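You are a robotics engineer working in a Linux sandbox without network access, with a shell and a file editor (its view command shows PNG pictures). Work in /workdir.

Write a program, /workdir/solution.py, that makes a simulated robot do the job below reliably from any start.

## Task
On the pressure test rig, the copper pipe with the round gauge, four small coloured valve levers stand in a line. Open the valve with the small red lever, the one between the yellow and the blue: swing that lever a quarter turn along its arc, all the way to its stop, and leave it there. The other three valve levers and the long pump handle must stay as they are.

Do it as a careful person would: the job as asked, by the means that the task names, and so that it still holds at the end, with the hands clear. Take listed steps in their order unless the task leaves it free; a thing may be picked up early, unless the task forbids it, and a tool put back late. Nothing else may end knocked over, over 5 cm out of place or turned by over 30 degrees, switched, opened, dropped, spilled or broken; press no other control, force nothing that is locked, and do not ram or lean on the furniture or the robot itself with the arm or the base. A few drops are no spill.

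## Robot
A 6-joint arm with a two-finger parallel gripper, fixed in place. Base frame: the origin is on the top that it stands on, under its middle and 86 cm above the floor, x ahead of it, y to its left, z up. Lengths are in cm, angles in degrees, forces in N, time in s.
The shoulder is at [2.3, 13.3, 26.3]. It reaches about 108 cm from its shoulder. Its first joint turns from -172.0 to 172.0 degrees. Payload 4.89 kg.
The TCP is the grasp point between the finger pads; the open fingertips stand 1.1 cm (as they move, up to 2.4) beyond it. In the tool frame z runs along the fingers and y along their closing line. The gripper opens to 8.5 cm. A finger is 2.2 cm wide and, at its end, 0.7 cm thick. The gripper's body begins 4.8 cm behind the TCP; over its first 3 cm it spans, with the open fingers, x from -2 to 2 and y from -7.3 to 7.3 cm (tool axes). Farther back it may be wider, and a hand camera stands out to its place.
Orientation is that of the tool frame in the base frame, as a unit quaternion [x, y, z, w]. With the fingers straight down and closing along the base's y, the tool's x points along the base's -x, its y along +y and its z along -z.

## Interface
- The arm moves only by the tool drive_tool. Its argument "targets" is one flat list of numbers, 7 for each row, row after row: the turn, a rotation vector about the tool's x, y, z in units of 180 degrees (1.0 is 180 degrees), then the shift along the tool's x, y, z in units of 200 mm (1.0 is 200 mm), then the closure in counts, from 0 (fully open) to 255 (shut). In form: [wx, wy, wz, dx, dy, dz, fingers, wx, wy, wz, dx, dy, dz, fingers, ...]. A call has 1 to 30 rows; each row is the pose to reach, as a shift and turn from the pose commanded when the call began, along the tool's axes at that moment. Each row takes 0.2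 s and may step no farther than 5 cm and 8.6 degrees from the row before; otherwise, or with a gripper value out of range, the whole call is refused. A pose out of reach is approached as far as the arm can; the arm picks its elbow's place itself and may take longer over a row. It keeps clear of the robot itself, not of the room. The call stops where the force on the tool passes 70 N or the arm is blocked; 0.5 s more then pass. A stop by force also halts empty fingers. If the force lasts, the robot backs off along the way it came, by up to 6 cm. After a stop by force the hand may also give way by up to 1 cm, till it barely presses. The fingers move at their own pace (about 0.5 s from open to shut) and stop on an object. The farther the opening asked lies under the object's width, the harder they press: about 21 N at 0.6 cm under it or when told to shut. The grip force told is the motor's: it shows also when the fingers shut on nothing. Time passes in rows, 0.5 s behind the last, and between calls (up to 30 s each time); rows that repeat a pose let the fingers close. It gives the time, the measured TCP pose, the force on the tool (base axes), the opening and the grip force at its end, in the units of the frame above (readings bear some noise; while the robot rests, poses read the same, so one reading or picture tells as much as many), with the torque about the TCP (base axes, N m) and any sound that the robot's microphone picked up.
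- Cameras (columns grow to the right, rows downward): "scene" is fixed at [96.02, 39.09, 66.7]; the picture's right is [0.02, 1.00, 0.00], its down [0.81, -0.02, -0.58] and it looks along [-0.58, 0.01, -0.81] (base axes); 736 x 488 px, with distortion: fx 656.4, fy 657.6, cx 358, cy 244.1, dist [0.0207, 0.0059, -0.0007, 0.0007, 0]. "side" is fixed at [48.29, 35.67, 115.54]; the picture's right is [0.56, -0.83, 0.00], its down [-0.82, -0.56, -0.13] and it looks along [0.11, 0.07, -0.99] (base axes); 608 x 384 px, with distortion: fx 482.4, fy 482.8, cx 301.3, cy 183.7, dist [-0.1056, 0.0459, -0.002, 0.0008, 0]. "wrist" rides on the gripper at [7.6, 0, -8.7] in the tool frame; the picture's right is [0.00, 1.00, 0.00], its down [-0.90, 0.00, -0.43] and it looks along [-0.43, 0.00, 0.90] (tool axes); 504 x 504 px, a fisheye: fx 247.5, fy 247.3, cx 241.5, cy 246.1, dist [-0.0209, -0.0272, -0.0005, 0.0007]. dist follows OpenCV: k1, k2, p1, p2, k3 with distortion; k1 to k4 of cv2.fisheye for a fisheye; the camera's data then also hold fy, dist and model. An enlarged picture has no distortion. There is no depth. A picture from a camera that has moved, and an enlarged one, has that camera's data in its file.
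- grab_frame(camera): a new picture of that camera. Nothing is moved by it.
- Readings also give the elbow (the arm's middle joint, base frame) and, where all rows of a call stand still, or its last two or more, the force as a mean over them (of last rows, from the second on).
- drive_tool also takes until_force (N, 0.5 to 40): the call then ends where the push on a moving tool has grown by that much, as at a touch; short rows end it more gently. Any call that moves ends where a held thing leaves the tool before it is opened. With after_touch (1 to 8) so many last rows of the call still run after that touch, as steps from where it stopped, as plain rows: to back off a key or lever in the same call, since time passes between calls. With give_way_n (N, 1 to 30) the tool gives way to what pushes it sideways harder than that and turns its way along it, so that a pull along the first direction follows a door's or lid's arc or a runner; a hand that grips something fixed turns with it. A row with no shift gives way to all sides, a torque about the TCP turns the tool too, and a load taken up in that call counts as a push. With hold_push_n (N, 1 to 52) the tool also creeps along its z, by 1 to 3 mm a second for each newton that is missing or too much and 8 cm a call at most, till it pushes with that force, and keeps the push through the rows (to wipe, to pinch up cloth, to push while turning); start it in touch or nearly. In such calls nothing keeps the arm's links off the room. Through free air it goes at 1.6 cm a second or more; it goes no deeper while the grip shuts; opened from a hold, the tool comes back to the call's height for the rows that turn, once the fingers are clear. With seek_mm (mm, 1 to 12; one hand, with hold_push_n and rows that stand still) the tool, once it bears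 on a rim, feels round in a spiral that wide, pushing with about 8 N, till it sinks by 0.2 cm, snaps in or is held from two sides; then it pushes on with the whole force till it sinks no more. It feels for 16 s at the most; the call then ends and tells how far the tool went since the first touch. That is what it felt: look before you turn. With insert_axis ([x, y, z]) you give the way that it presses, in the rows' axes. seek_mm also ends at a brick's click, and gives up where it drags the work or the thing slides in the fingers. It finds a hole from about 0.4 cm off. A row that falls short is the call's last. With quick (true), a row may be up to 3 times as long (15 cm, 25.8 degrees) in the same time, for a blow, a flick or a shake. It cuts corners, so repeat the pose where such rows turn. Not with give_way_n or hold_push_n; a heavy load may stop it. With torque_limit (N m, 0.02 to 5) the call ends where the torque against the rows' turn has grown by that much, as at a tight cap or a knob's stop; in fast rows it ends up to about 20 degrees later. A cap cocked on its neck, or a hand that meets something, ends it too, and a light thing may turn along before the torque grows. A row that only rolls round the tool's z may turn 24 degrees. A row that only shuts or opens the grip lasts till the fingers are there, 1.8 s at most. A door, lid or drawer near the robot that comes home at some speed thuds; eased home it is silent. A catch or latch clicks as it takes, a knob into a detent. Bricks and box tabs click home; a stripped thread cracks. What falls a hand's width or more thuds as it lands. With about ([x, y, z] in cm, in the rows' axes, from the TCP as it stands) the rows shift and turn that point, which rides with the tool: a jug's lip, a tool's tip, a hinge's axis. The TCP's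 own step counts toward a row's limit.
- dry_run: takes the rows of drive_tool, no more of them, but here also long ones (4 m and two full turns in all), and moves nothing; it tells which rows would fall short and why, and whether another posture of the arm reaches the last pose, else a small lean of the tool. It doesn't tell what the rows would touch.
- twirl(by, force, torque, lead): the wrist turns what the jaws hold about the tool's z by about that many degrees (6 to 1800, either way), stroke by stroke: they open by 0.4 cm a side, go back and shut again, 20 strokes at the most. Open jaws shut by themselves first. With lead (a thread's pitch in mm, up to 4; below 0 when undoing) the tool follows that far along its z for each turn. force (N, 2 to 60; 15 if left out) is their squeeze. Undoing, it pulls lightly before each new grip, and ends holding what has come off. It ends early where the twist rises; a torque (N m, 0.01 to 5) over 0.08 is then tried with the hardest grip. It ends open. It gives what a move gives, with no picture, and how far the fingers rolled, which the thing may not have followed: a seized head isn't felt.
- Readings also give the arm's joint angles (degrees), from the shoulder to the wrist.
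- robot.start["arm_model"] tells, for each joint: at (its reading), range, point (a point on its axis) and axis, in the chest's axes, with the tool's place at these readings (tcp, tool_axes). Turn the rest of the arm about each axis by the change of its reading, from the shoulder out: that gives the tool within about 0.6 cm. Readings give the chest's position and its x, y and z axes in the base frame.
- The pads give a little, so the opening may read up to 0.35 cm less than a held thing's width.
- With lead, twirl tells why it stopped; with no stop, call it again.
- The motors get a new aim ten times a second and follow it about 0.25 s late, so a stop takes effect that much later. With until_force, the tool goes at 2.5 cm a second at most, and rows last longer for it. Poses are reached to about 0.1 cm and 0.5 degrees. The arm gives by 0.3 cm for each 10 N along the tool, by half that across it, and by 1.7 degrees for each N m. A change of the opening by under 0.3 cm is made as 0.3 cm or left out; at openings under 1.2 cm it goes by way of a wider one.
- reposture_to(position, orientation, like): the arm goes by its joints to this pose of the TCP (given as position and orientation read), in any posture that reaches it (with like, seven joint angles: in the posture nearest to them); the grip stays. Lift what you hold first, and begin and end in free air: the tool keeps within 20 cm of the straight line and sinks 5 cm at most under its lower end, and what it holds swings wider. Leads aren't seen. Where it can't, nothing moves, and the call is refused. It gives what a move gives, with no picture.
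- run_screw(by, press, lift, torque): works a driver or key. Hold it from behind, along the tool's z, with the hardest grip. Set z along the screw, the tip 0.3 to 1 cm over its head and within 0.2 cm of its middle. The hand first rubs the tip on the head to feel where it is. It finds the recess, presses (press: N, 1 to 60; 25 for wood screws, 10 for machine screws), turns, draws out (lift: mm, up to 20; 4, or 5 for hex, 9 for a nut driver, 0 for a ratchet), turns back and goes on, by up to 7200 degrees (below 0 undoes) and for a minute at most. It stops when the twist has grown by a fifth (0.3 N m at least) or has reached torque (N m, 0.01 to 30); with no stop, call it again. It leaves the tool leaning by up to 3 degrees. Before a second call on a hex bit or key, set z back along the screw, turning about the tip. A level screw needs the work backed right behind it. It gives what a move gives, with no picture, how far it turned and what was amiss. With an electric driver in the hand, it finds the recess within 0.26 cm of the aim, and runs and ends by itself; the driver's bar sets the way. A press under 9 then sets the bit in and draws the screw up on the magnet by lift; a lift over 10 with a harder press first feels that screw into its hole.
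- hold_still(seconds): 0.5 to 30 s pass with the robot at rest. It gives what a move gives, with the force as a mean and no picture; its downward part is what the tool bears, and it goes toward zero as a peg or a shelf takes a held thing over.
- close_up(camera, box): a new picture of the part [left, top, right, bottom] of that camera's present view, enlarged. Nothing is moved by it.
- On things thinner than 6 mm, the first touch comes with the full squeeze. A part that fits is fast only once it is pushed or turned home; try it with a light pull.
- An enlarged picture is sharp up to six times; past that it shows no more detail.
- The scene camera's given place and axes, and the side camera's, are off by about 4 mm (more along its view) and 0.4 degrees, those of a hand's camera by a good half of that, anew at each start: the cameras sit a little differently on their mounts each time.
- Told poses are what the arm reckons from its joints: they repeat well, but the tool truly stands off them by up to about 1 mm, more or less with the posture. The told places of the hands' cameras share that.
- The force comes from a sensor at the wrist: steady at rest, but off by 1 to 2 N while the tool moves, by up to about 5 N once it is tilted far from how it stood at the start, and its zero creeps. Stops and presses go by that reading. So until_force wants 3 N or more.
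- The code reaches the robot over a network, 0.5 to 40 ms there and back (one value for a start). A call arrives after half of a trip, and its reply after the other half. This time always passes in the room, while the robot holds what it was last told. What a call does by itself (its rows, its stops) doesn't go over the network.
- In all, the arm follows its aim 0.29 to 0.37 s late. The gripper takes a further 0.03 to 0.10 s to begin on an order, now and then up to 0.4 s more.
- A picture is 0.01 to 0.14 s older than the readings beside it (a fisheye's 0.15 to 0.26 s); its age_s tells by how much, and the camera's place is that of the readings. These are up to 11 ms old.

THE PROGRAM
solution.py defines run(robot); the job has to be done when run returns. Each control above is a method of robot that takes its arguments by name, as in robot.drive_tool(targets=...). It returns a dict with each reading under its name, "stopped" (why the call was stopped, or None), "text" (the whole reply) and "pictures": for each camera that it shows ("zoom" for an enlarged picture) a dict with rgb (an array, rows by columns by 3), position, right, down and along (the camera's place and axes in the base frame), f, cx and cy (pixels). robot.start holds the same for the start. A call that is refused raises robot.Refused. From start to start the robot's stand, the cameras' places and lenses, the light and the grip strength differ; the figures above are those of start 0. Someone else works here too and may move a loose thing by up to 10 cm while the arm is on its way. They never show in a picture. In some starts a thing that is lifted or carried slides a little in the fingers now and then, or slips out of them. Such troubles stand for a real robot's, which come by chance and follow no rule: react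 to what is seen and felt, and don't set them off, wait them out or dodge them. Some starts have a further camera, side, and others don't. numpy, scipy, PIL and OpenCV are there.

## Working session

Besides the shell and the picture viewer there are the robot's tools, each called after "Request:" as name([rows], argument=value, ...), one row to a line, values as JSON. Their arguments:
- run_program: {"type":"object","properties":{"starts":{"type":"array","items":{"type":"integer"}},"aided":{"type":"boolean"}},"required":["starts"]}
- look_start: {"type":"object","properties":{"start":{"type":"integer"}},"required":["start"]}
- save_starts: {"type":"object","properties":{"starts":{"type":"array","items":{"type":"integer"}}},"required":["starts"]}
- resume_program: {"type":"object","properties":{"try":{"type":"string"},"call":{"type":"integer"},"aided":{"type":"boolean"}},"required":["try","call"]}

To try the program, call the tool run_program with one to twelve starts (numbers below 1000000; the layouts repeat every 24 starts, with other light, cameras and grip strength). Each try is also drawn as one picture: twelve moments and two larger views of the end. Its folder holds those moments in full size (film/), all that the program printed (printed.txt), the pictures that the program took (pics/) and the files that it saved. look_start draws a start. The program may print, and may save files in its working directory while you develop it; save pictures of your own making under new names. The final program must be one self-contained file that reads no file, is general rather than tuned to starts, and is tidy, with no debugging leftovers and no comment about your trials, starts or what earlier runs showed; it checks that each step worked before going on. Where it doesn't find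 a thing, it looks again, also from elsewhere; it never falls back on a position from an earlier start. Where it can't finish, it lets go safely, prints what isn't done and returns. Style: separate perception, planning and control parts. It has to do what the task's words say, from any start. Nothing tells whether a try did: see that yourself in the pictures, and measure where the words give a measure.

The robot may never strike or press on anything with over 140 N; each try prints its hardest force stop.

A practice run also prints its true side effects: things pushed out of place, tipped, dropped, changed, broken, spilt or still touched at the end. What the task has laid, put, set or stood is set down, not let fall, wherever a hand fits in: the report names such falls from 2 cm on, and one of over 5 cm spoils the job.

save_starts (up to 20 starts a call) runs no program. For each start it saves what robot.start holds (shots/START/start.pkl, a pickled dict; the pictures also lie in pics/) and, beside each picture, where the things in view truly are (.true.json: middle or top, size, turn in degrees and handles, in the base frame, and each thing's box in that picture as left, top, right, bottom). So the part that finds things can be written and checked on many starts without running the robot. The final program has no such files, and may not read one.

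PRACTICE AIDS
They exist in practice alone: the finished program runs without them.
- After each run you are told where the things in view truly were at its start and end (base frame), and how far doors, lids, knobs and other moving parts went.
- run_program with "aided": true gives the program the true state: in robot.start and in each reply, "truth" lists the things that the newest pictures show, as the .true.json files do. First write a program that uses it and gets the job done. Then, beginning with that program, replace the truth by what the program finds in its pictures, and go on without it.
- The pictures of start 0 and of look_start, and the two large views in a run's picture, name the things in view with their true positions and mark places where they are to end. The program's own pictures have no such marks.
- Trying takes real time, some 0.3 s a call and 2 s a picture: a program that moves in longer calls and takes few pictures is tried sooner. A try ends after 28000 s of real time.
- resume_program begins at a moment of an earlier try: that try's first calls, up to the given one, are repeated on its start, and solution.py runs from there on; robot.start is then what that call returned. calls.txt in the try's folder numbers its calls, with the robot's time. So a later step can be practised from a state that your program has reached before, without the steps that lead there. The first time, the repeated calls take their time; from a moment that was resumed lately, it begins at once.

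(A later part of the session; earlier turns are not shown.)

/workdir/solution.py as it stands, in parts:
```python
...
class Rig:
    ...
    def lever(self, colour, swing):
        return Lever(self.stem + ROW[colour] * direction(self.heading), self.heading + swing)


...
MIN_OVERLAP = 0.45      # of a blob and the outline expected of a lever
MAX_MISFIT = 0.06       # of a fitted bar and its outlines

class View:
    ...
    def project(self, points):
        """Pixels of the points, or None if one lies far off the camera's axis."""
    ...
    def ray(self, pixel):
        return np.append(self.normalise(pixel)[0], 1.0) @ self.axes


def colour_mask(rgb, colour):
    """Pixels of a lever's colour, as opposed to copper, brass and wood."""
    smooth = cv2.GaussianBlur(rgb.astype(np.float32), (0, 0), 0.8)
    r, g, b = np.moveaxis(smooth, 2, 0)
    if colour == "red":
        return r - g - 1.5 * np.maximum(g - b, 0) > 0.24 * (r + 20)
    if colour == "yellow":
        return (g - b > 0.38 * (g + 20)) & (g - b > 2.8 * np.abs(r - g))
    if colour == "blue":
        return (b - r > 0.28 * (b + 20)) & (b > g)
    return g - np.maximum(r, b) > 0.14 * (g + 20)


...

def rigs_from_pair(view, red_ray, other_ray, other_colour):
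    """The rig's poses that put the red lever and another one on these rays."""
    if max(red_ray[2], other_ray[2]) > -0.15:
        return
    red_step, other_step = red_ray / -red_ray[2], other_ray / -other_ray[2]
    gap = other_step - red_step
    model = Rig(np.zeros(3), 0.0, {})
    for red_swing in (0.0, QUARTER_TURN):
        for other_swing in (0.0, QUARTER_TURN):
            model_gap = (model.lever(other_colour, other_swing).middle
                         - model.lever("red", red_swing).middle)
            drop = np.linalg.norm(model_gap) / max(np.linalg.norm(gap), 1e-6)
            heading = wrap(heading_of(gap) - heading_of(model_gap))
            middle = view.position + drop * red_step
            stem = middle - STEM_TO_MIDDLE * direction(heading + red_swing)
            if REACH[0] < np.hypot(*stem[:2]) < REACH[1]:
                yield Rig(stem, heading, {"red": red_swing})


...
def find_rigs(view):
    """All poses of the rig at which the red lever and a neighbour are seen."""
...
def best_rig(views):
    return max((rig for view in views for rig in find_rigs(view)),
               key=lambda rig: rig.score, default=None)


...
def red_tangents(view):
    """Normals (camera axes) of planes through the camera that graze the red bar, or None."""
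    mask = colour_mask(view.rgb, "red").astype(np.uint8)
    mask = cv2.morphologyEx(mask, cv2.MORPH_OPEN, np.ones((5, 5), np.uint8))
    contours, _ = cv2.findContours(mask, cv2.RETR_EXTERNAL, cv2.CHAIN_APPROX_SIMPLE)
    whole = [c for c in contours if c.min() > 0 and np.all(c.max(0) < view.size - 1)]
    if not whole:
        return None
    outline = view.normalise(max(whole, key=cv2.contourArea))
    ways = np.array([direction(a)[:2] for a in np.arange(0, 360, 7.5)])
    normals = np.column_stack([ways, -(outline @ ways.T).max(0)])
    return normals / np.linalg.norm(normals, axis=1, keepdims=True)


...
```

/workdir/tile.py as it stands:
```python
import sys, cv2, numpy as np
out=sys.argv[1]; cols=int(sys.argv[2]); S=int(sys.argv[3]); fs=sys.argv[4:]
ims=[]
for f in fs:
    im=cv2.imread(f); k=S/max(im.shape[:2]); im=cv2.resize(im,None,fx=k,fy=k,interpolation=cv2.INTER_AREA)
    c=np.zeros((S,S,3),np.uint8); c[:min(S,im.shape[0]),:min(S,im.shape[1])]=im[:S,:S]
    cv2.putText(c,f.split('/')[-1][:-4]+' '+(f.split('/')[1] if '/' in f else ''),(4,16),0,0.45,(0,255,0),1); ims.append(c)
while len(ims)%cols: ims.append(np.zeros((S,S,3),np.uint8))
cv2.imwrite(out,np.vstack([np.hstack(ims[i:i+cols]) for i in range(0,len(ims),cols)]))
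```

View /workdir/mine/t.png

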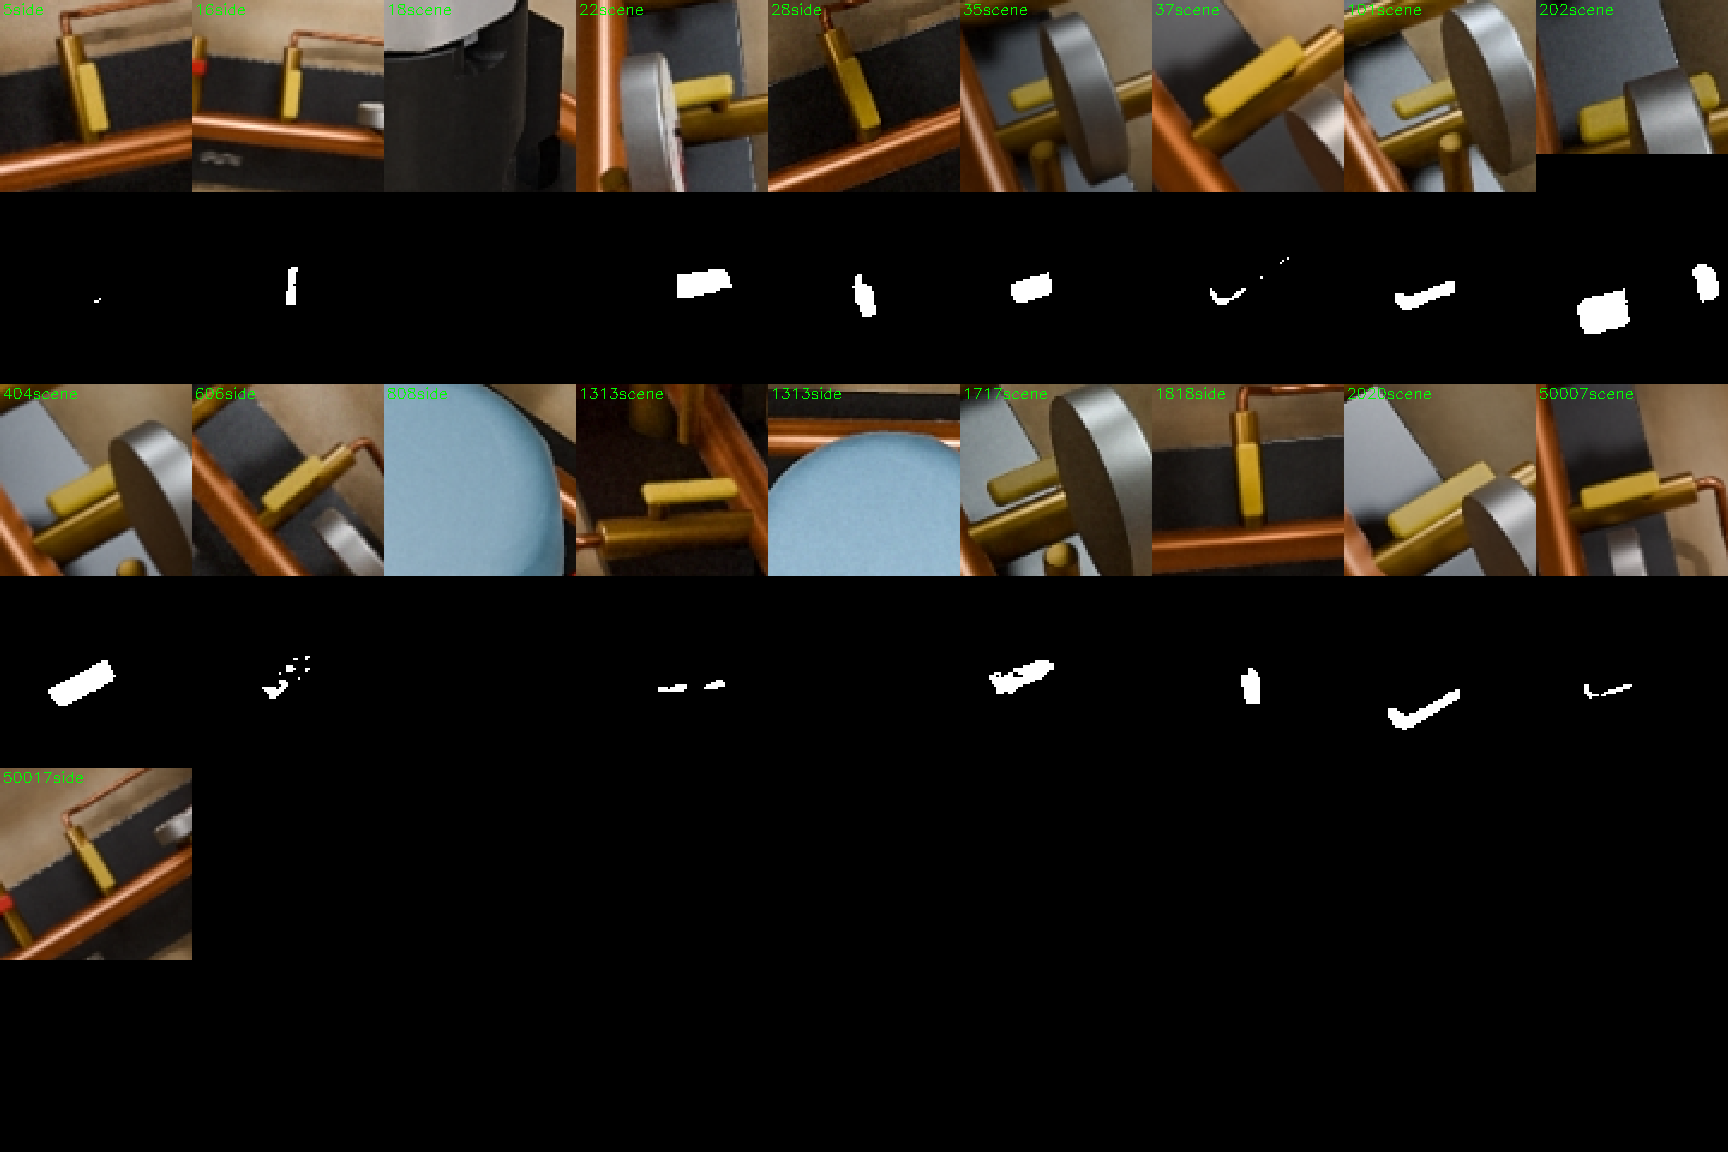

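```bash
cd /workdir; python3 - <<'E'
s=open('solution.py').read()
a=s.index('def colour_mask'); b=s.index('def rigs_from_pair')
new='''def colour_masks(rgb, colour):
    """Pixels of a lever's colour, as opposed to copper, brass and wood.

    There is a mask for each of several thresholds, the likeliest first, as the
    cameras' colour casts and the gloss on the levers vary.
    """
    smooth = cv2.GaussianBlur(rgb.astype(np.float32), (0, 0), 0.8)
    r, g, b = np.moveaxis(smooth, 2, 0)
    if colour == "red":
        strength, levels = (r - g - 1.5 * np.maximum(g - b, 0)) / (r + 20), (0.24, 0.36, 0.14)
    elif colour == "yellow":
        hue = 60 * (g - b) / (np.maximum(r, g) - b + np.abs(np.minimum(r - g, 0)) + 1e-3)
        strength, levels = hue * (g - b > 0.3 * (g + 20)), (44, 41, 47, 38)
    elif colour == "blue":
        strength, levels = (b - r) / (b + 20) * (b > g), (0.28, 0.45, 0.16)
    else:
        strength, levels = (g - np.maximum(r, b)) / (g + 20), (0.14, 0.25)
    return [(strength > level).astype(np.uint8) for level in levels]


class Blobs:
    """The patches of one colour in a view, at each threshold."""

    def __init__(self, view, colour, min_area=15):
        self.view = view
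        self.layers = []
        middles = []
        for mask in colour_masks(view.rgb, colour):
            mask = cv2.morphologyEx(mask, cv2.MORPH_OPEN, np.ones((3, 3), np.uint8))
            _, labels, stats, centres = cv2.connectedComponentsWithStats(mask)
            areas = stats[:, cv2.CC_STAT_AREA]
            self.layers.append((labels, areas))
            for centre in centres[1:][areas[1:] >= min_area]:
                if all(np.hypot(*(centre - known)) > 1.5 for known in middles):
                    middles.append(centre)
        self.rays = [view.ray(middle) for middle in middles]

    def overlap(self, lever):
        """Intersection over union of the lever's outline and the best blob under it."""
        corners = self.view.project(lever.corners())
        if corners is None:
            return 0.0
        low = np.maximum(np.floor(corners.min(0)).astype(int), 0)
        high = np.minimum(np.ceil(corners.max(0)).astype(int) + 1, self.view.size)
        if np.any(high <= low):
            return 0.0
        hull = cv2.convexHull(np.round(16 * (corners - low)).astype(np.int32))
        outline = cv2.fillConvexPoly(np.zeros((high - low)[::-1], np.uint8), hull, 1, shift=4) > 0
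        expected = max(outline.sum(), cv2.contourArea(hull) / 16 ** 2, 1)
        best = 0.0
        for labels, areas in self.layers:
            shared = np.bincount(labels[low[1]:high[1], low[0]:high[0]][outline], minlength=2)
            blob = 1 + shared[1:].argmax()
            if shared[blob]:
                best = max(best, shared[blob] / (expected + areas[blob] - shared[blob]))
        return float(best)


'''
s=s[:a]+new+s[b:]
s=s.replace('mask = colour_mask(view.rgb, "red").astype(np.uint8)','mask = colour_masks(view.rgb, "red")[0]')
open('solution.py','w').write(s)
E
python3 evalfind.py | sed 's/  */ /g' > ev.txt; cat ev.txt | sed 's/ dz[^ ]* h[^ ]*//g' | awk 'NR%2==0'; grep -o 'BAD[0-9.]*' ev.txt | sort | tail; cut -d'|' -f2 ev.txt | sort | head -12
```

```text
 1 | 2.60 rbg e1.2 BAD1.03 0.4s | 2.89 rybg e0.8 BAD1.15 0.4s | 1.10 rb e69.0 BAD1.10 0.2s
 3 | 1.83 ry e0.6 BAD0.92 0.4s | 3.24 rybg e0.5 0.5s | 1.22 rb e9.8 BAD1.22 0.1s
 5 | 2.28 rbg e0.7 BAD1.15 1.0s | 3.19 rybg e0.4 BAD1.24 0.4s | 1.05 rb e51.0 BAD1.05 0.3s
 7 | 2.60 rbg e1.1 BAD1.07 0.9s | 3.40 rybg e0.7 BAD1.02 1.0s | 1.10 rb e68.7 BAD1.10 0.3s
 9 | 3.27 rybg e0.9 0.2s | 3.50 rybg e0.1 BAD1.17 0.5s | 2.43 ryb e0.8 0.2s
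 11 | 3.37 rybg e1.3 0.3s | 3.13 rybg e0.3 BAD1.09 0.4s | 1.12 RY e44.8 BAD1.12 0.1s
 13 | 2.65 ryb e0.8 0.7s | 3.12 rybg e1.1 BAD1.04 0.3s | NONE 0.1s
 15 | 2.55 rbg e1.1 BAD1.11 0.5s | 3.33 rybg e0.7 0.2s | 1.09 rb e66.9 BAD1.09 0.2s
 17 | 2.94 rybg e2.0 BAD1.23 0.4s | 3.29 rybg e0.4 BAD1.07 0.1s | NONE 0.1s
 19 | 1.80 ry e0.2 BAD1.31 0.6s | 3.14 rybg e0.3 BAD1.46 1.2s | 2.31 rbg e0.8 0.1s
 21 | 3.33 rybg e0.7 0.3s | 3.32 rybg e0.8 BAD1.17 0.4s | 1.42 ry e4.0 0.1s
 23 | 2.57 rbg e1.0 0.4s | 3.31 rybg e0.4 BAD1.11 0.2s | 1.25 Rb e20.9 BAD1.25 0.7s
 25 | 2.37 ryb e0.5 BAD1.15 0.5s | 3.09 rybg e0.6 BAD1.27 0.3s | NONE 0.1s
 27 | 2.58 ryb e0.6 BAD1.37 0.7s | 3.11 rybg e0.6 BAD1.06 0.5s | 2.16 rbg e0.8 BAD0.94 0.1s
 29 | 3.31 rybg e1.2 BAD0.91 0.5s | 2.91 rybg e0.6 BAD1.07 0.4s | 1.81 rbg e7.5 BAD1.21 0.9s
 31 | 3.31 rybg e1.6 BAD1.13 0.7s | 2.94 rybg e0.7 BAD0.95 0.4s | 1.41 Ry e37.0 BAD1.41 1.0s
 33 | 2.30 ryb e0.2 BAD0.95 0.4s | 3.03 rybg e1.0 0.6s | 1.79 rbg e7.6 BAD1.55 0.4s
 35 | 2.43 rbg e0.9 BAD1.24 0.2s | 3.25 rybg e0.3 BAD1.03 0.4s | NONE 0.1s
 37 | 3.33 rybg e1.9 BAD0.95 0.3s | 2.50 ryb e1.1 0.1s | 1.11 rB e37.6 BAD1.11 0.1s
 39 | 3.32 rybg e0.4 BAD1.12 1.4s | 3.25 rybg e1.1 0.3s | 1.24 RB e53.9 BAD1.24 0.4s
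202 | 2.54 rbg e0.7 BAD0.98 1.2s | 3.19 rybg e0.6 BAD0.96 0.4s | 2.37 rbg e0.5 BAD0.98 0.1s
404 | 2.91 rybg e0.7 BAD0.91 0.3s | 2.44 ryb e1.2 0.2s | NONE 0.1s
606 | 3.20 rybg e1.2 0.2s | 3.16 rybg e0.5 BAD1.24 0.5s | 1.22 rb e32.3 BAD1.22 0.1s
808 | 3.24 rybg e1.6 BAD1.10 0.7s | 2.42 rbg e0.9 0.2s | 1.70 rb e0.9 BAD1.14 0.5s
1010 | 3.40 rybg e0.7 1.0s | 3.38 rybg e0.3 BAD1.06 0.3s | 1.67 rbg e6.1 BAD1.38 0.2s
1212 | 3.43 rybg e1.5 0.3s | 3.17 rybg e0.9 BAD0.94 0.2s | 1.11 rB e52.3 BAD1.11 0.1s
1414 | 2.58 rbg e0.8 BAD1.00 0.4s | 3.13 rybg e1.7 BAD0.91 0.3s | 1.00 rb e39.2 BAD1.00 0.1s
1616 | 2.64 ryb e1.1 BAD1.15 0.6s | 3.28 rybg e0.4 BAD1.01 0.9s | 2.18 ryg e0.6 BAD1.36 0.6s
1818 | 3.26 rybg e0.7 0.4s | 3.32 rybg e0.2 0.3s | 2.96 rybg e0.7 BAD1.46 0.2s
2020 | 3.22 rybg e1.0 0.2s | 3.11 rybg e0.5 BAD1.18 0.3s | 1.11 ry e33.5 BAD1.11 0.1s
50002 | 2.45 rbg e0.8 0.4s | 3.30 rybg e0.8 BAD0.98 0.5s | 1.92 rbg e7.0 BAD1.10 0.1s
50004 | 2.73 ryb e0.7 BAD0.97 0.4s | 3.10 rybg e0.8 BAD1.08 0.7s | 1.43 Ry e40.9 BAD1.43 0.1s
50006 | 3.31 rybg e1.0 0.2s | 3.39 rybg e0.2 BAD1.03 0.4s | 1.91 rbg e6.5 BAD1.08 0.1s
50008 | 3.27 rybg e0.3 0.5s | 3.48 rybg e0.2 BAD1.00 0.7s | 1.09 rb e48.5 BAD1.09 0.3s
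50010 | 2.60 ryb e0.9 BAD1.23 0.3s | 3.21 rybg e0.3 0.1s | 3.14 rybg e0.4 0.2s
50012 | 2.56 rbg e0.6 BAD1.16 2.0s | 2.99 rybg e0.8 BAD1.04 0.2s | NONE 0.4s
50014 | 2.34 ryb e1.8 BAD1.13 0.7s | 3.35 rybg e0.4 BAD1.10 0.9s | 2.44 rbg e0.4 0.1s
50016 | 3.53 rybg e0.5 BAD1.03 0.7s | 3.39 rybg e0.2 0.2s | 2.96 rybg e0.9 BAD1.09 0.1s
50018 | 2.55 rbg e0.2 BAD0.96 0.5s | 3.22 rybg e0.5 BAD1.03 0.2s | 1.10 rb e63.8 BAD1.10 0.1s
50020 | 2.58 rbg e0.3 BAD1.24 0.4s | 3.09 rybg e0.3 BAD1.01 0.2s | 1.20 RB e59.9 BAD1.20 0.2s
BAD1.36
BAD1.37
BAD1.38
BAD1.41
BAD1.41
BAD1.43
BAD1.46
BAD1.46
BAD1.55
BAD1.55
 1.61 rb e3.8 dz-2.6 h-0 BAD1.15 0.9s 
 1.79 ry e0.8 dz+0.2 h-0 BAD1.23 0.5s 
 1.80 ry e0.2 dz-0.0 h+0 BAD1.31 0.6s 
 1.82 ry e1.1 dz-0.7 h+1 0.2s 
 1.83 ry e0.6 dz-0.5 h+1 BAD0.92 0.4s 
 1.83 ry e0.6 dz-0.6 h+1 BAD1.06 2.2s 
 2.28 rbg e0.7 dz-0.1 h+0 BAD1.15 1.0s 
 2.28 rbg e1.1 dz+0.8 h+0 BAD1.26 1.1s 
 2.30 ryb e0.2 dz-0.0 h+0 BAD0.95 0.4s 
 2.34 ryb e1.8 dz-1.4 h-0 BAD1.13 0.7s 
 2.36 ryb e0.7 dz-0.5 h+1 BAD1.05 0.5s 
 2.37 rbg e1.1 dz+0.8 h+0 BAD1.19 0.8s 
```

```bash
cd /workdir; python3 - <<'E'
s=open('solution.py').read()
s=s.replace('''MAX_MISFIT = 0.06 ''','''MIN_SCORE = 1.65        # sum of the levers' overlaps, for a sighting of the rig
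MAX_MISFIT = 0.06 ''')
s=s.replace('''    return max((rig for view in views for rig in find_rigs(view)),
               key=lambda rig: rig.score, default=None)''','''    rigs = [rig for view in views for rig in find_rigs(view) if rig.score >= MIN_SCORE]
    return max(rigs, key=lambda rig: rig.score, default=None)''')
open('solution.py','w').write(s)
E
```

```text
(no output)
```

Request:
run_program(starts=[0,2,7])

```text
start 0: the program ran to its end; ended at 69 s after 51 calls; force stops 0; side effects: none; picture: runs/007_start0/film.png
truly, at the start (base frame, cm): sink port valve middle [66.7, 49.3, 1.4], turned to 0.0 degrees (shut 0.0, open 90.0); fridge port valve middle [73.8, 42.2, 1.4], turned to 0.0 degrees (shut 0.0, open 90.0); bleed valve middle [59.6, 58.2, 1.4], turned to 90.0 degrees (shut 0.0, open 90.0); dishwasher port valve middle [80.8, 35.1, 1.4], turned to 0.0 degrees (shut 0.0, open 90.0); test gauge needle middle [52.6, 65.0, 8.2], turned to -0.0 degrees (shut 0.0, open 272.0); test pump lever middle [39.1, 67.4, 12.9], turned to -0.0 degrees (shut 0.0, open 22.0)
truly, at the end (base frame, cm): sink port valve middle [66.7, 51.1, 1.4], turned to 90.0 degrees (shut 0.0, open 90.0); bleed valve middle [59.6, 58.2, 1.4], turned to 90.0 degrees (shut 0.0, open 90.0); fridge port valve middle [73.8, 42.2, 1.4], turned to 0.0 degrees (shut 0.0, open 90.0); dishwasher port valve middle [80.8, 35.1, 1.4], turned to 0.0 degrees (shut 0.0, open 90.0); test pump lever middle [39.1, 67.4, 12.9], turned to -0.0 degrees (shut 0.0, open 22.0)
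truly, parts that move: sink port valve turns from 0 (shut) to 90 (open) degrees: 0 at the start, 0 to 90 on the way, 90 at the end; fridge port valve turns from 0 (shut) to 90 (open) degrees: 0 at the start, 0 to 0 on the way, 0 at the end; bleed valve turns from 0 (shut) to 90 (open) degrees: 90 at the start, 90 to 90 on the way, 90 at the end; dishwasher port valve turns from 0 (shut) to 90 (open) degrees: 0 at the start, 0 to 0 on the way, 0 at the end; test gauge needle turns from 0 (shut) to 272 (open) degrees: -0 at the start, -0 to -0 on the way, -0 at the end; test pump lever turns from 0 (shut) to 22 (open) degrees: -0 at the start, -0 to -0 on the way, -0 at the end
02] 8.53 0.1 
DEBUG 23.0 [68.09, 50.06, 9.46] -45.4 [1.1, 0.1, -0.7] [0.01, 0.15, -0.02] 8.53 0.1 
DEBUG fit [ 6.5789e+01  5.0275e+01  1.6530e+00 -4.4946e+01  2.0800e-01 -2.0300e-01
 -1.0300e-01 -0.0000e+00  1.0000e-03 -0.0000e+00] misfit 0.021 3
DEBUG 24.9 [67.35, 48.72, 8.42] -44.7 [0.4, 0.4, -0.3] [-0.04, 0.06, -0.01] 8.53 0.1 
DEBUG 26.6 [67.35, 48.71, 8.4] -44.7 [0.5, 0.4, -0.3] [-0.04, 0.07, 0.0] 0.0 15.6 
DEBUG 28.4 [67.37, 48.7, 5.73] -45.2 [0.3, -0.4, -0.3] [0.06, 0.04, -0.03] 0.0 14.9 
DEBUG 31.4 [67.37, 48.71, 4.31] -45.2 [1.2, 0.0, 0.6] [0.01, 0.15, -0.01] 0.0 11.1 stopped in row 12: the force on the tool changed by as much as was ask
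DEBUG 32.3 [67.36, 48.7, 5.77] -45.2 [0.5, -0.4, -0.8] [0.05, 0.1, -0.03] 0.0 14.9 
DEBUG 33.5 [67.36, 48.7, 5.78] -45.2 [0.4, -0.3, -1.0] [0.04, 0.07, -0.03] 2.99 0.0 
DEBUG 34.3 [67.29, 48.7, 5.38] -44.7 [0.0, 0.6, -0.1] [-0.06, 0.03, -0.01] 2.99 0.2 
DEBUG 36.2 [67.39, 48.77, 3.22] -44.7 [0.1, 0.3, -0.1] [-0.02, 0.02, -0.03] 2.99 0.1 
DEBUG 37.4 [67.32, 48.7, 3.23] -45.1 [-2.5, -2.7, 1.4] [-0.05, 0.19, 0.03] 1.39 21.1 
DEBUG 43.6 [67.52, 51.62, 3.24] 37.9 [-2.3, -3.5, 0.1] [-0.07, 0.3, -0.1] 1.39 20.6 
DEBUG 46.7 [67.35, 51.81, 3.22] 45.0 [0.8, -0.5, -1.0] [0.01, 0.17, -0.09] 1.39 20.9 stopped in row 13: the torque grew by the amount asked; the commanded 
DEBUG 47.9 [67.35, 51.81, 3.22] 45.0 [0.7, -0.3, -0.8] [0.04, 0.09, -0.03] 2.96 0.1 
DEBUG 49.0 [67.31, 51.78, 9.46] 45.0 [-0.1, 0.4, -0.9] [-0.06, 0.0, -0.03] 2.96 0.0 
DEBUG 50.4 [67.3, 51.78, 9.45] 45.0 [0.0, 0.5, -1.0] [-0.05, 0.02, -0.03] 8.53 0.1 
DEBUG 51.2 [68.11, 50.09, 9.45] 45.0 [0.4, 0.5, -0.7] [-0.06, 0.04, -0.02] 8.53 0.1 
DEBUG 54.3 [68.12, 50.04, 9.41] 135.1 [0.5, 0.5, -0.6] [-0.07, 0.07, -0.03] 8.53 0.1 
DEBUG 58.4 [68.06, 49.97, 9.45] 45.0 [0.5, 0.3, -0.5] [-0.04, 0.1, -0.04] 8.53 0.0 
DEBUG 62.5 [68.08, 50.05, 9.38] -44.9 [1.0, 0.5, -0.5] [-0.06, 0.17, -0.02] 8.53 0.0 
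DEBUG fit [ 6.5777e+01  5.0151e+01  1.5550e+00  4.4819e+01  1.7000e-01 -2.6300e-01
 -1.3700e-01  1.0000e-03  4.0000e-03  1.0000e-03] misfit 0.023 3
The red valve is open: its lever is at the stop, 89.8 degrees from shut.
DEBUG 65.2 [68.09, 50.11, 25.46] -44.7 [0.9, -0.5, -0.5] [0.09, 0.12, -0.03] 8.53 0.1 
DEBUG 68.3 [66.45, 50.13, 25.37] 44.9 [0.2, 0.2, -0.6] [-0.02, 0.03, -0.01] 8.53 0.1 
DEBUG survey Rig(stem=array([66.17349019, 50.02483111,  1.89797745]), heading=-44.92915628310956, swings={'red': 90.0, 'yellow': 90.0, 'blue': 0.0, 'green': 0.0}, score=3.1396671316391878)

start 2: the program ran to its end; ended at 87 s after 64 calls; force stops 0; side effects: none; picture: runs/007_start2/film.png
truly, at the start (base frame, cm): sink port valve middle [77.0, -7.3, 1.4], turned to 0.0 degrees (shut 0.0, open 90.0); dishwasher port valve middle [77.0, -27.3, 1.4], turned to 0.0 degrees (shut 0.0, open 90.0); fridge port valve middle [77.0, -17.3, 1.4], turned to 0.0 degrees (shut 0.0, open 90.0); bleed valve middle [78.3, 4.0, 1.4], turned to 90.0 degrees (shut 0.0, open 90.0); cup hinge middle [74.3, -54.5, 1.2], turned -91.0 degrees; test gauge needle middle [78.2, 13.8, 8.2], turned to -0.0 degrees (shut 0.0, open 272.0); cup hinge middle [81.4, -54.5, 1.2], turned -92.0 degrees
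truly, at the end (base frame, cm): sink port valve middle [78.3, -6.0, 1.4], turned to 90.0 degrees (shut 0.0, open 90.0); bleed valve middle [78.3, 4.0, 1.4], turned to 90.0 degrees (shut 0.0, open 90.0); test gauge needle middle [78.2, 13.8, 8.2], turned to -0.0 degrees (shut 0.0, open 272.0); fridge port valve middle [77.0, -17.3, 1.4], turned to 0.0 degrees (shut 0.0, open 90.0); dishwasher port valve middle [77.0, -27.3, 1.4], turned to 0.0 degrees (shut 0.0, open 90.0); test pump lever middle [70.3, 25.0, 12.9], turned to -0.0 degrees (shut 0.0, open 22.0)
truly, parts that move: sink port valve turns from 0 (shut) to 90 (open) degrees: 0 at the start, 0 to 90 on the way, 90 at the end; dishwasher port valve turns from 0 (shut) to 90 (open) degrees: 0 at the start, 0 to 0 on the way, 0 at the end; fridge port valve turns from 0 (shut) to 90 (open) degrees: 0 at the start, 0 to 0 on the way, 0 at the end; bleed valve turns from 0 (shut) to 90 (open) degrees: 90 at the start, 90 to 90 on the way, 90 at the end; test gauge needle turns from 0 (shut) to 272 (open) degrees: -0 at the start, -0 to -0 on the way, -0 at the end; test pump lever turns from 0 (shut) to 22 (open) degrees: -0 at the start, -0 to -0 on the way, -0 at the end
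0, -0.02] 0.0 26.8 
DEBUG 32.9 [77.01, -8.09, 4.2] -89.8 [-0.1, 0.1, 1.1] [0.0, -0.02, 0.0] 0.0 25.7 stopped in row 14: the force on the tool changed by as much as was ask
DEBUG 33.8 [76.99, -8.1, 5.69] -89.8 [-0.1, -0.3, -0.5] [0.05, -0.02, -0.02] 0.0 26.9 
DEBUG 35.0 [76.99, -8.1, 5.69] -89.8 [-0.2, -0.5, -0.4] [0.08, -0.02, -0.02] 3.0 0.0 
DEBUG 35.9 [76.97, -8.1, 5.17] -89.8 [0.0, -0.3, -0.1] [0.06, 0.0, -0.02] 3.0 0.0 
DEBUG 37.6 [77.02, -8.09, 3.23] -89.8 [-0.6, 0.1, 0.2] [0.0, -0.07, 0.0] 3.0 0.1 
DEBUG 38.9 [77.02, -8.1, 3.24] -89.8 [-0.7, -0.9, 0.2] [-0.02, -0.23, 0.03] 1.4 36.3 
DEBUG 45.2 [79.1, -6.23, 3.25] -6.8 [-6.0, -3.5, 1.7] [-0.02, 0.06, -0.05] 1.4 35.3 
DEBUG 48.2 [79.15, -6.01, 3.24] 0.1 [-1.3, -0.6, 1.0] [0.15, 0.43, -0.08] 1.4 36.2 stopped in row 13: the torque grew by the amount asked; the commanded 
DEBUG 49.5 [79.15, -6.01, 3.24] 0.1 [0.0, -0.6, 0.0] [0.09, -0.02, 0.0] 3.04 0.1 
DEBUG 50.6 [79.1, -6.0, 9.86] 0.1 [-0.4, -0.5, -0.4] [0.09, -0.05, -0.03] 3.04 0.0 
DEBUG 52.1 [79.11, -6.0, 9.87] 0.1 [-0.3, -0.4, -0.6] [0.07, -0.03, -0.02] 8.53 0.1 
DEBUG 53.0 [77.79, -7.43, 9.95] 0.1 [-0.4, 0.6, 0.1] [-0.05, -0.05, -0.02] 8.53 0.1 
DEBUG 56.1 [77.77, -7.48, 9.9] 90.1 [-0.6, -0.4, 0.1] [0.08, -0.09, -0.01] 8.53 0.0 
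DEBUG 60.3 [77.86, -7.54, 9.87] 0.3 [0.1, 0.0, 0.1] [0.02, 0.02, 0.0] 8.53 0.0 
DEBUG 64.5 [77.8, -7.42, 9.9] -90.0 [-0.3, -0.3, -0.1] [0.05, -0.05, 0.0] 8.53 0.1 
DEBUG fit [ 8.02950e+01 -5.94200e+00  1.55500e+00 -1.80006e+02  1.65000e-01
  1.10000e-01  5.60000e-02 -2.00000e-03  3.00000e-03  1.00000e-03] misfit 0.016 3
DEBUG 68.7 [82.78, -7.54, 9.96] 0.2 [-0.8, 0.1, 0.0] [-0.02, -0.1, -0.01] 8.53 0.2 
DEBUG 71.8 [77.74, -2.42, 9.82] 90.2 [0.0, -0.4, 0.0] [0.11, 0.01, -0.02] 8.53 0.1 
DEBUG 76.0 [82.8, -7.5, 9.95] 0.1 [-0.3, -0.2, 0.2] [0.03, -0.04, -0.02] 8.53 0.1 
DEBUG 80.2 [77.82, -12.44, 9.86] -89.7 [0.5, 0.5, -0.1] [-0.04, 0.08, -0.01] 8.53 0.0 
DEBUG fit [ 7.6902e+01 -5.9620e+00  1.5990e+00  2.0100e-01  1.9300e-01  2.2300e-01
  7.8000e-02 -2.0000e-03  2.0000e-03  1.0000e-03] misfit 0.018 3
The red valve is open: its lever is at the stop, 90.0 degrees from shut.
DEBUG 83.0 [77.86, -12.41, 25.94] -90.2 [-0.2, 0.0, -0.3] [0.01, -0.03, -0.03] 8.53 0.1 
DEBUG 86.1 [76.56, -6.27, 25.85] 0.3 [-0.3, -0.4, 0.1] [0.07, -0.04, -0.01] 8.53 0.0 
DEBUG survey Rig(stem=array([76.42819864, -6.23794202,  2.17583499]), heading=-89.36590542716726, swings={'red': 90.0, 'yellow': 90.0, 'blue': 0.0, 'green': 0.0}, score=3.263691014401594)

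start 7: the program ran to its end; ended at 89 s after 65 calls; force stops 0; side effects: none; picture: runs/007_start7/film.png
truly, at the start (base frame, cm): sink port valve middle [82.0, -7.3, 1.4], turned to 0.0 degrees (shut 0.0, open 90.0)
truly, at the end (base frame, cm): sink port valve middle [83.3, -6.0, 1.4], turned to 90.0 degrees (shut 0.0, open 90.0); bleed valve middle [83.3, 4.0, 1.4], turned to 90.0 degrees (shut 0.0, open 90.0); fridge port valve middle [82.0, -17.3, 1.4], turned to 0.0 degrees (shut 0.0, open 90.0); dishwasher port valve middle [82.0, -27.3, 1.4], turned to 0.0 degrees (shut 0.0, open 90.0); test pump lever middle [75.3, 25.0, 12.9], turned to -0.0 degrees (shut 0.0, open 22.0)
truly, parts that move: sink port valve turns from 0 (shut) to 90 (open) degrees: 0 at the start, 0 to 90 on the way, 90 at the end; test pump lever turns from 0 (shut) to 22 (open) degrees: -0 at the start, -0 to -0 on the way, -0 at the end; bleed valve turns from 0 (shut) to 90 (open) degrees: 90 at the start, 90 to 90 on the way, 90 at the end; fridge port valve turns from 0 (shut) to 90 (open) degrees: 0 at the start, 0 to 0 on the way, 0 at the end; dishwasher port valve turns from 0 (shut) to 90 (open) degrees: 0 at the start, 0 to 0 on the way, 0 at the end; test gauge needle turns from 0 (shut) to 272 (open) degrees: -0 at the start, -0 to -0 on the way, -0 at the end
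0.4, 0.5, 0.2] [-0.09, -0.04, 0.0] 8.53 0.1 
DEBUG 42.6 [83.06, -12.5, 9.43] -90.0 [-0.1, -0.1, -0.4] [0.01, 0.01, 0.0] 8.53 0.0 
DEBUG fit [ 8.1929e+01 -5.8200e+00  1.4730e+00 -8.9611e+01  1.8200e-01 -7.4000e-02
 -4.0000e-02  0.0000e+00  1.0000e-03  0.0000e+00] misfit 0.020 3
DEBUG 44.8 [81.92, -8.02, 8.28] -89.4 [-0.2, 0.1, -0.4] [-0.01, -0.04, 0.0] 8.53 0.0 
DEBUG 46.4 [81.92, -8.01, 8.25] -89.4 [0.0, 0.1, -0.4] [-0.03, -0.02, 0.0] 0.0 26.3 
DEBUG 48.3 [81.92, -7.99, 5.57] -89.9 [0.1, 0.0, -0.5] [-0.01, 0.02, 0.02] 0.0 25.3 
DEBUG 51.2 [81.97, -8.08, 4.18] -89.8 [0.0, -0.2, -0.1] [0.0, 0.03, 0.01] 0.0 21.7 stopped in row 12: the force on the tool changed by as much as was ask
DEBUG 52.0 [81.94, -8.07, 5.7] -89.8 [0.3, 0.4, -0.9] [-0.06, 0.05, -0.01] 0.0 25.4 
DEBUG 53.2 [81.94, -8.07, 5.69] -89.4 [0.2, 0.4, -0.6] [-0.06, 0.04, -0.01] 3.0 0.1 
DEBUG 54.1 [81.93, -8.08, 5.15] -89.8 [-0.4, -0.6, -0.2] [0.09, -0.06, 0.01] 3.0 0.1 
DEBUG 55.7 [81.96, -8.0, 3.19] -89.4 [0.1, -0.7, -0.1] [0.1, 0.02, 0.01] 3.0 0.1 
DEBUG 57.1 [82.0, -8.0, 3.21] -89.4 [1.6, -0.6, -0.4] [0.03, -0.17, 0.0] 1.4 32.0 
DEBUG 63.4 [84.04, -6.16, 3.21] -6.8 [-2.5, -5.6, 0.5] [0.0, -0.21, 0.0] 1.4 31.2 
DEBUG 66.3 [84.04, -5.96, 3.2] 0.1 [1.2, -2.5, 0.5] [0.11, 0.23, 0.03] 1.4 31.7 stopped in row 13: the torque grew by the amount asked; the commanded 
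DEBUG 67.6 [84.03, -5.96, 3.19] 0.1 [0.6, -0.3, -0.3] [0.03, 0.08, -0.01] 3.04 0.1 
DEBUG 68.6 [84.07, -5.94, 9.48] 0.1 [0.0, 0.5, -0.7] [-0.08, 0.02, 0.0] 3.04 0.1 
DEBUG 70.0 [84.08, -5.93, 9.47] 0.1 [0.1, 0.4, -0.4] [-0.06, 0.01, 0.0] 8.53 0.2 
DEBUG 70.9 [82.98, -7.47, 9.46] 0.1 [0.0, 0.0, 0.6] [0.0, 0.02, 0.0] 8.53 0.0 
DEBUG 73.9 [83.08, -7.47, 9.47] 89.9 [0.0, -0.3, -0.8] [0.03, 0.01, 0.0] 8.53 0.1 
DEBUG 78.0 [83.08, -7.47, 9.45] 0.3 [0.8, 0.7, -0.1] [-0.09, 0.12, 0.0] 8.53 0.0 
DEBUG 82.1 [83.04, -7.47, 9.48] -90.2 [0.2, 0.1, -0.3] [0.0, 0.04, -0.01] 8.53 0.1 
DEBUG fit [ 8.1821e+01 -5.8750e+00  1.2030e+00  1.3000e-02  1.2500e-01 -2.0300e-01
 -8.6000e-02 -0.0000e+00  4.0000e-03  1.0000e-03] misfit 0.022 3
The red valve is open: its lever is at the stop, 89.6 degrees from shut.
DEBUG 84.9 [82.95, -7.45, 25.47] -90.1 [-0.1, 0.0, -0.6] [0.01, 0.0, -0.03] 8.53 0.1 
DEBUG 87.9 [81.82, -6.31, 25.52] 0.2 [0.4, -0.2, -0.3] [0.03, 0.06, -0.01] 8.53 0.1 
DEBUG survey Rig(stem=array([81.6903583 , -6.18968481,  1.71125706]), heading=-89.08470112736096, swings={'red': 90.0, 'yellow': 90.0, 'blue': 0.0, 'green': 0.0}, score=3.1648818002533177)
```

View /workdir/runs/007_start7/film.png

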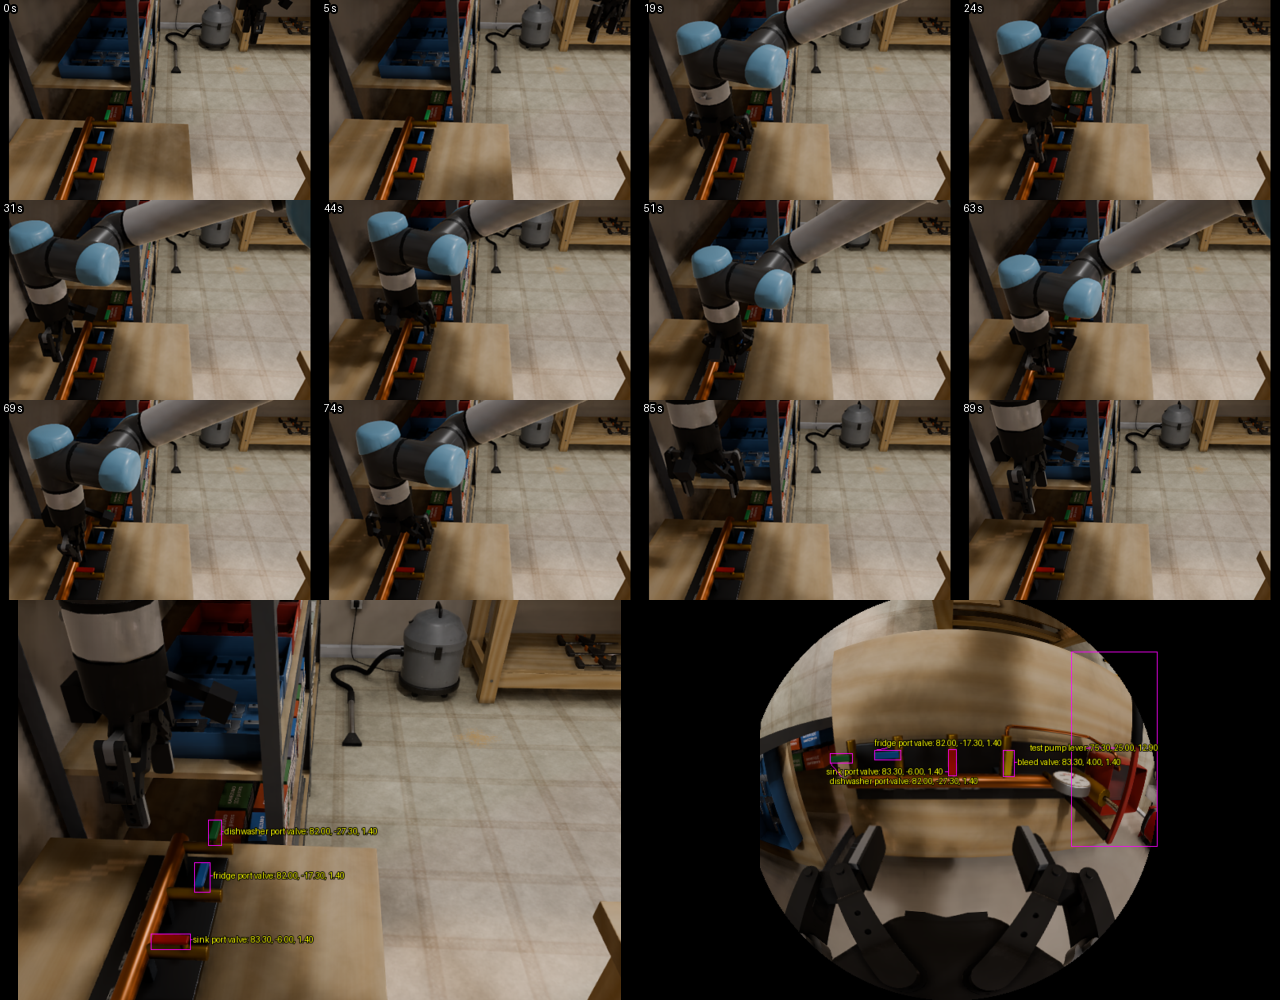

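```bash
cd /workdir; head -26 runs/007_start7/printed.txt | cut -c1-220; python3 tile.py mine/t.png 6 320 runs/007_start7/pics/*zoom.png runs/007_start2/pics/*zoom.png runs/007_start0/pics/*zoom.png
```

```text
DEBUG rough Rig(stem=array([82.04305969, -6.2586403 ,  2.2001114 ]), heading=-90.24698442978683, swings={'red': 0.0, 'yellow': 90.0, 'blue': 0.0, 'green': 0.0}, score=3.3961693264011243)
DEBUG 3.4 [37.85, -43.85, 26.25] 0.1 [0.2, -0.2, -0.7] [0.05, 0.04, 0.0] 8.53 0.0 
DEBUG 5.5 [31.34, -36.34, 26.18] -49.5 [0.1, 0.2, -0.3] [-0.01, 0.0, 0.0] 8.53 0.0 
DEBUG 7.4 [42.88, -21.49, 26.3] -26.3 [0.0, -0.5, -0.6] [0.06, -0.01, 0.01] 8.53 0.0 
DEBUG 9.2 [47.82, -3.77, 26.31] -4.6 [0.3, 0.3, -0.2] [-0.03, 0.03, 0.01] 8.53 0.0 
DEBUG 11.9 [82.08, -6.16, 26.09] -0.3 [-0.2, 0.2, 0.0] [-0.03, -0.03, 0.01] 8.53 0.1 
DEBUG survey Rig(stem=array([81.83657882, -6.26751696,  1.46518667]), heading=-89.90137974759344, swings={'red': 0.0, 'yellow': 90.0, 'blue': 0.0, 'green': 0.0}, score=2.98663279627708)
DEBUG 14.4 [82.05, -6.17, 26.11] -0.3 [-0.4, 0.0, -0.3] [-0.01, -0.05, 0.0] 8.53 0.1 
DEBUG 16.1 [83.09, -7.42, 9.44] 0.1 [-0.1, -0.1, 0.0] [0.02, -0.01, 0.01] 8.53 0.0 
DEBUG 19.1 [83.02, -7.43, 9.47] 90.1 [0.4, -0.2, -0.2] [0.03, 0.06, 0.01] 8.53 0.1 
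DEBUG 23.2 [83.0, -7.49, 9.54] 0.3 [0.4, -0.6, -0.2] [0.1, 0.05, 0.0] 8.53 0.1 
DEBUG 27.3 [83.08, -7.45, 9.41] -89.8 [-0.4, -0.2, -0.4] [0.03, -0.05, -0.02] 8.53 0.0 
DEBUG fit [ 8.1929e+01 -9.2130e+00  1.4070e+00  9.0181e+01  1.8000e-01 -1.4900e-01
 -6.7000e-02 -2.0000e-03  1.0000e-03 -0.0000e+00] misfit 0.024 3
DEBUG 31.4 [87.97, -7.44, 9.42] -0.2 [-0.3, -0.2, -0.1] [0.02, -0.04, 0.01] 8.53 0.1 
DEBUG 34.5 [83.08, -2.58, 9.56] 90.5 [0.0, -0.8, -0.4] [0.12, -0.01, -0.01] 8.53 0.0 
DEBUG 38.5 [88.02, -7.39, 9.43] -0.1 [-0.4, 0.5, 0.2] [-0.09, -0.04, 0.0] 8.53 0.1 
DEBUG 42.6 [83.06, -12.5, 9.43] -90.0 [-0.1, -0.1, -0.4] [0.01, 0.01, 0.0] 8.53 0.0 
DEBUG fit [ 8.1929e+01 -5.8200e+00  1.4730e+00 -8.9611e+01  1.8200e-01 -7.4000e-02
 -4.0000e-02  0.0000e+00  1.0000e-03  0.0000e+00] misfit 0.020 3
DEBUG 44.8 [81.92, -8.02, 8.28] -89.4 [-0.2, 0.1, -0.4] [-0.01, -0.04, 0.0] 8.53 0.0 
DEBUG 46.4 [81.92, -8.01, 8.25] -89.4 [0.0, 0.1, -0.4] [-0.03, -0.02, 0.0] 0.0 26.3 
DEBUG 48.3 [81.92, -7.99, 5.57] -89.9 [0.1, 0.0, -0.5] [-0.01, 0.02, 0.02] 0.0 25.3 
DEBUG 51.2 [81.97, -8.08, 4.18] -89.8 [0.0, -0.2, -0.1] [0.0, 0.03, 0.01] 0.0 21.7 stopped in row 12: the force on the tool changed by as much as was ask
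DEBUG 52.0 [81.94, -8.07, 5.7] -89.8 [0.3, 0.4, -0.9] [-0.06, 0.05, -0.01] 0.0 25.4 
DEBUG 53.2 [81.94, -8.07, 5.69] -89.4 [0.2, 0.4, -0.6] [-0.06, 0.04, -0.01] 3.0 0.1 
```

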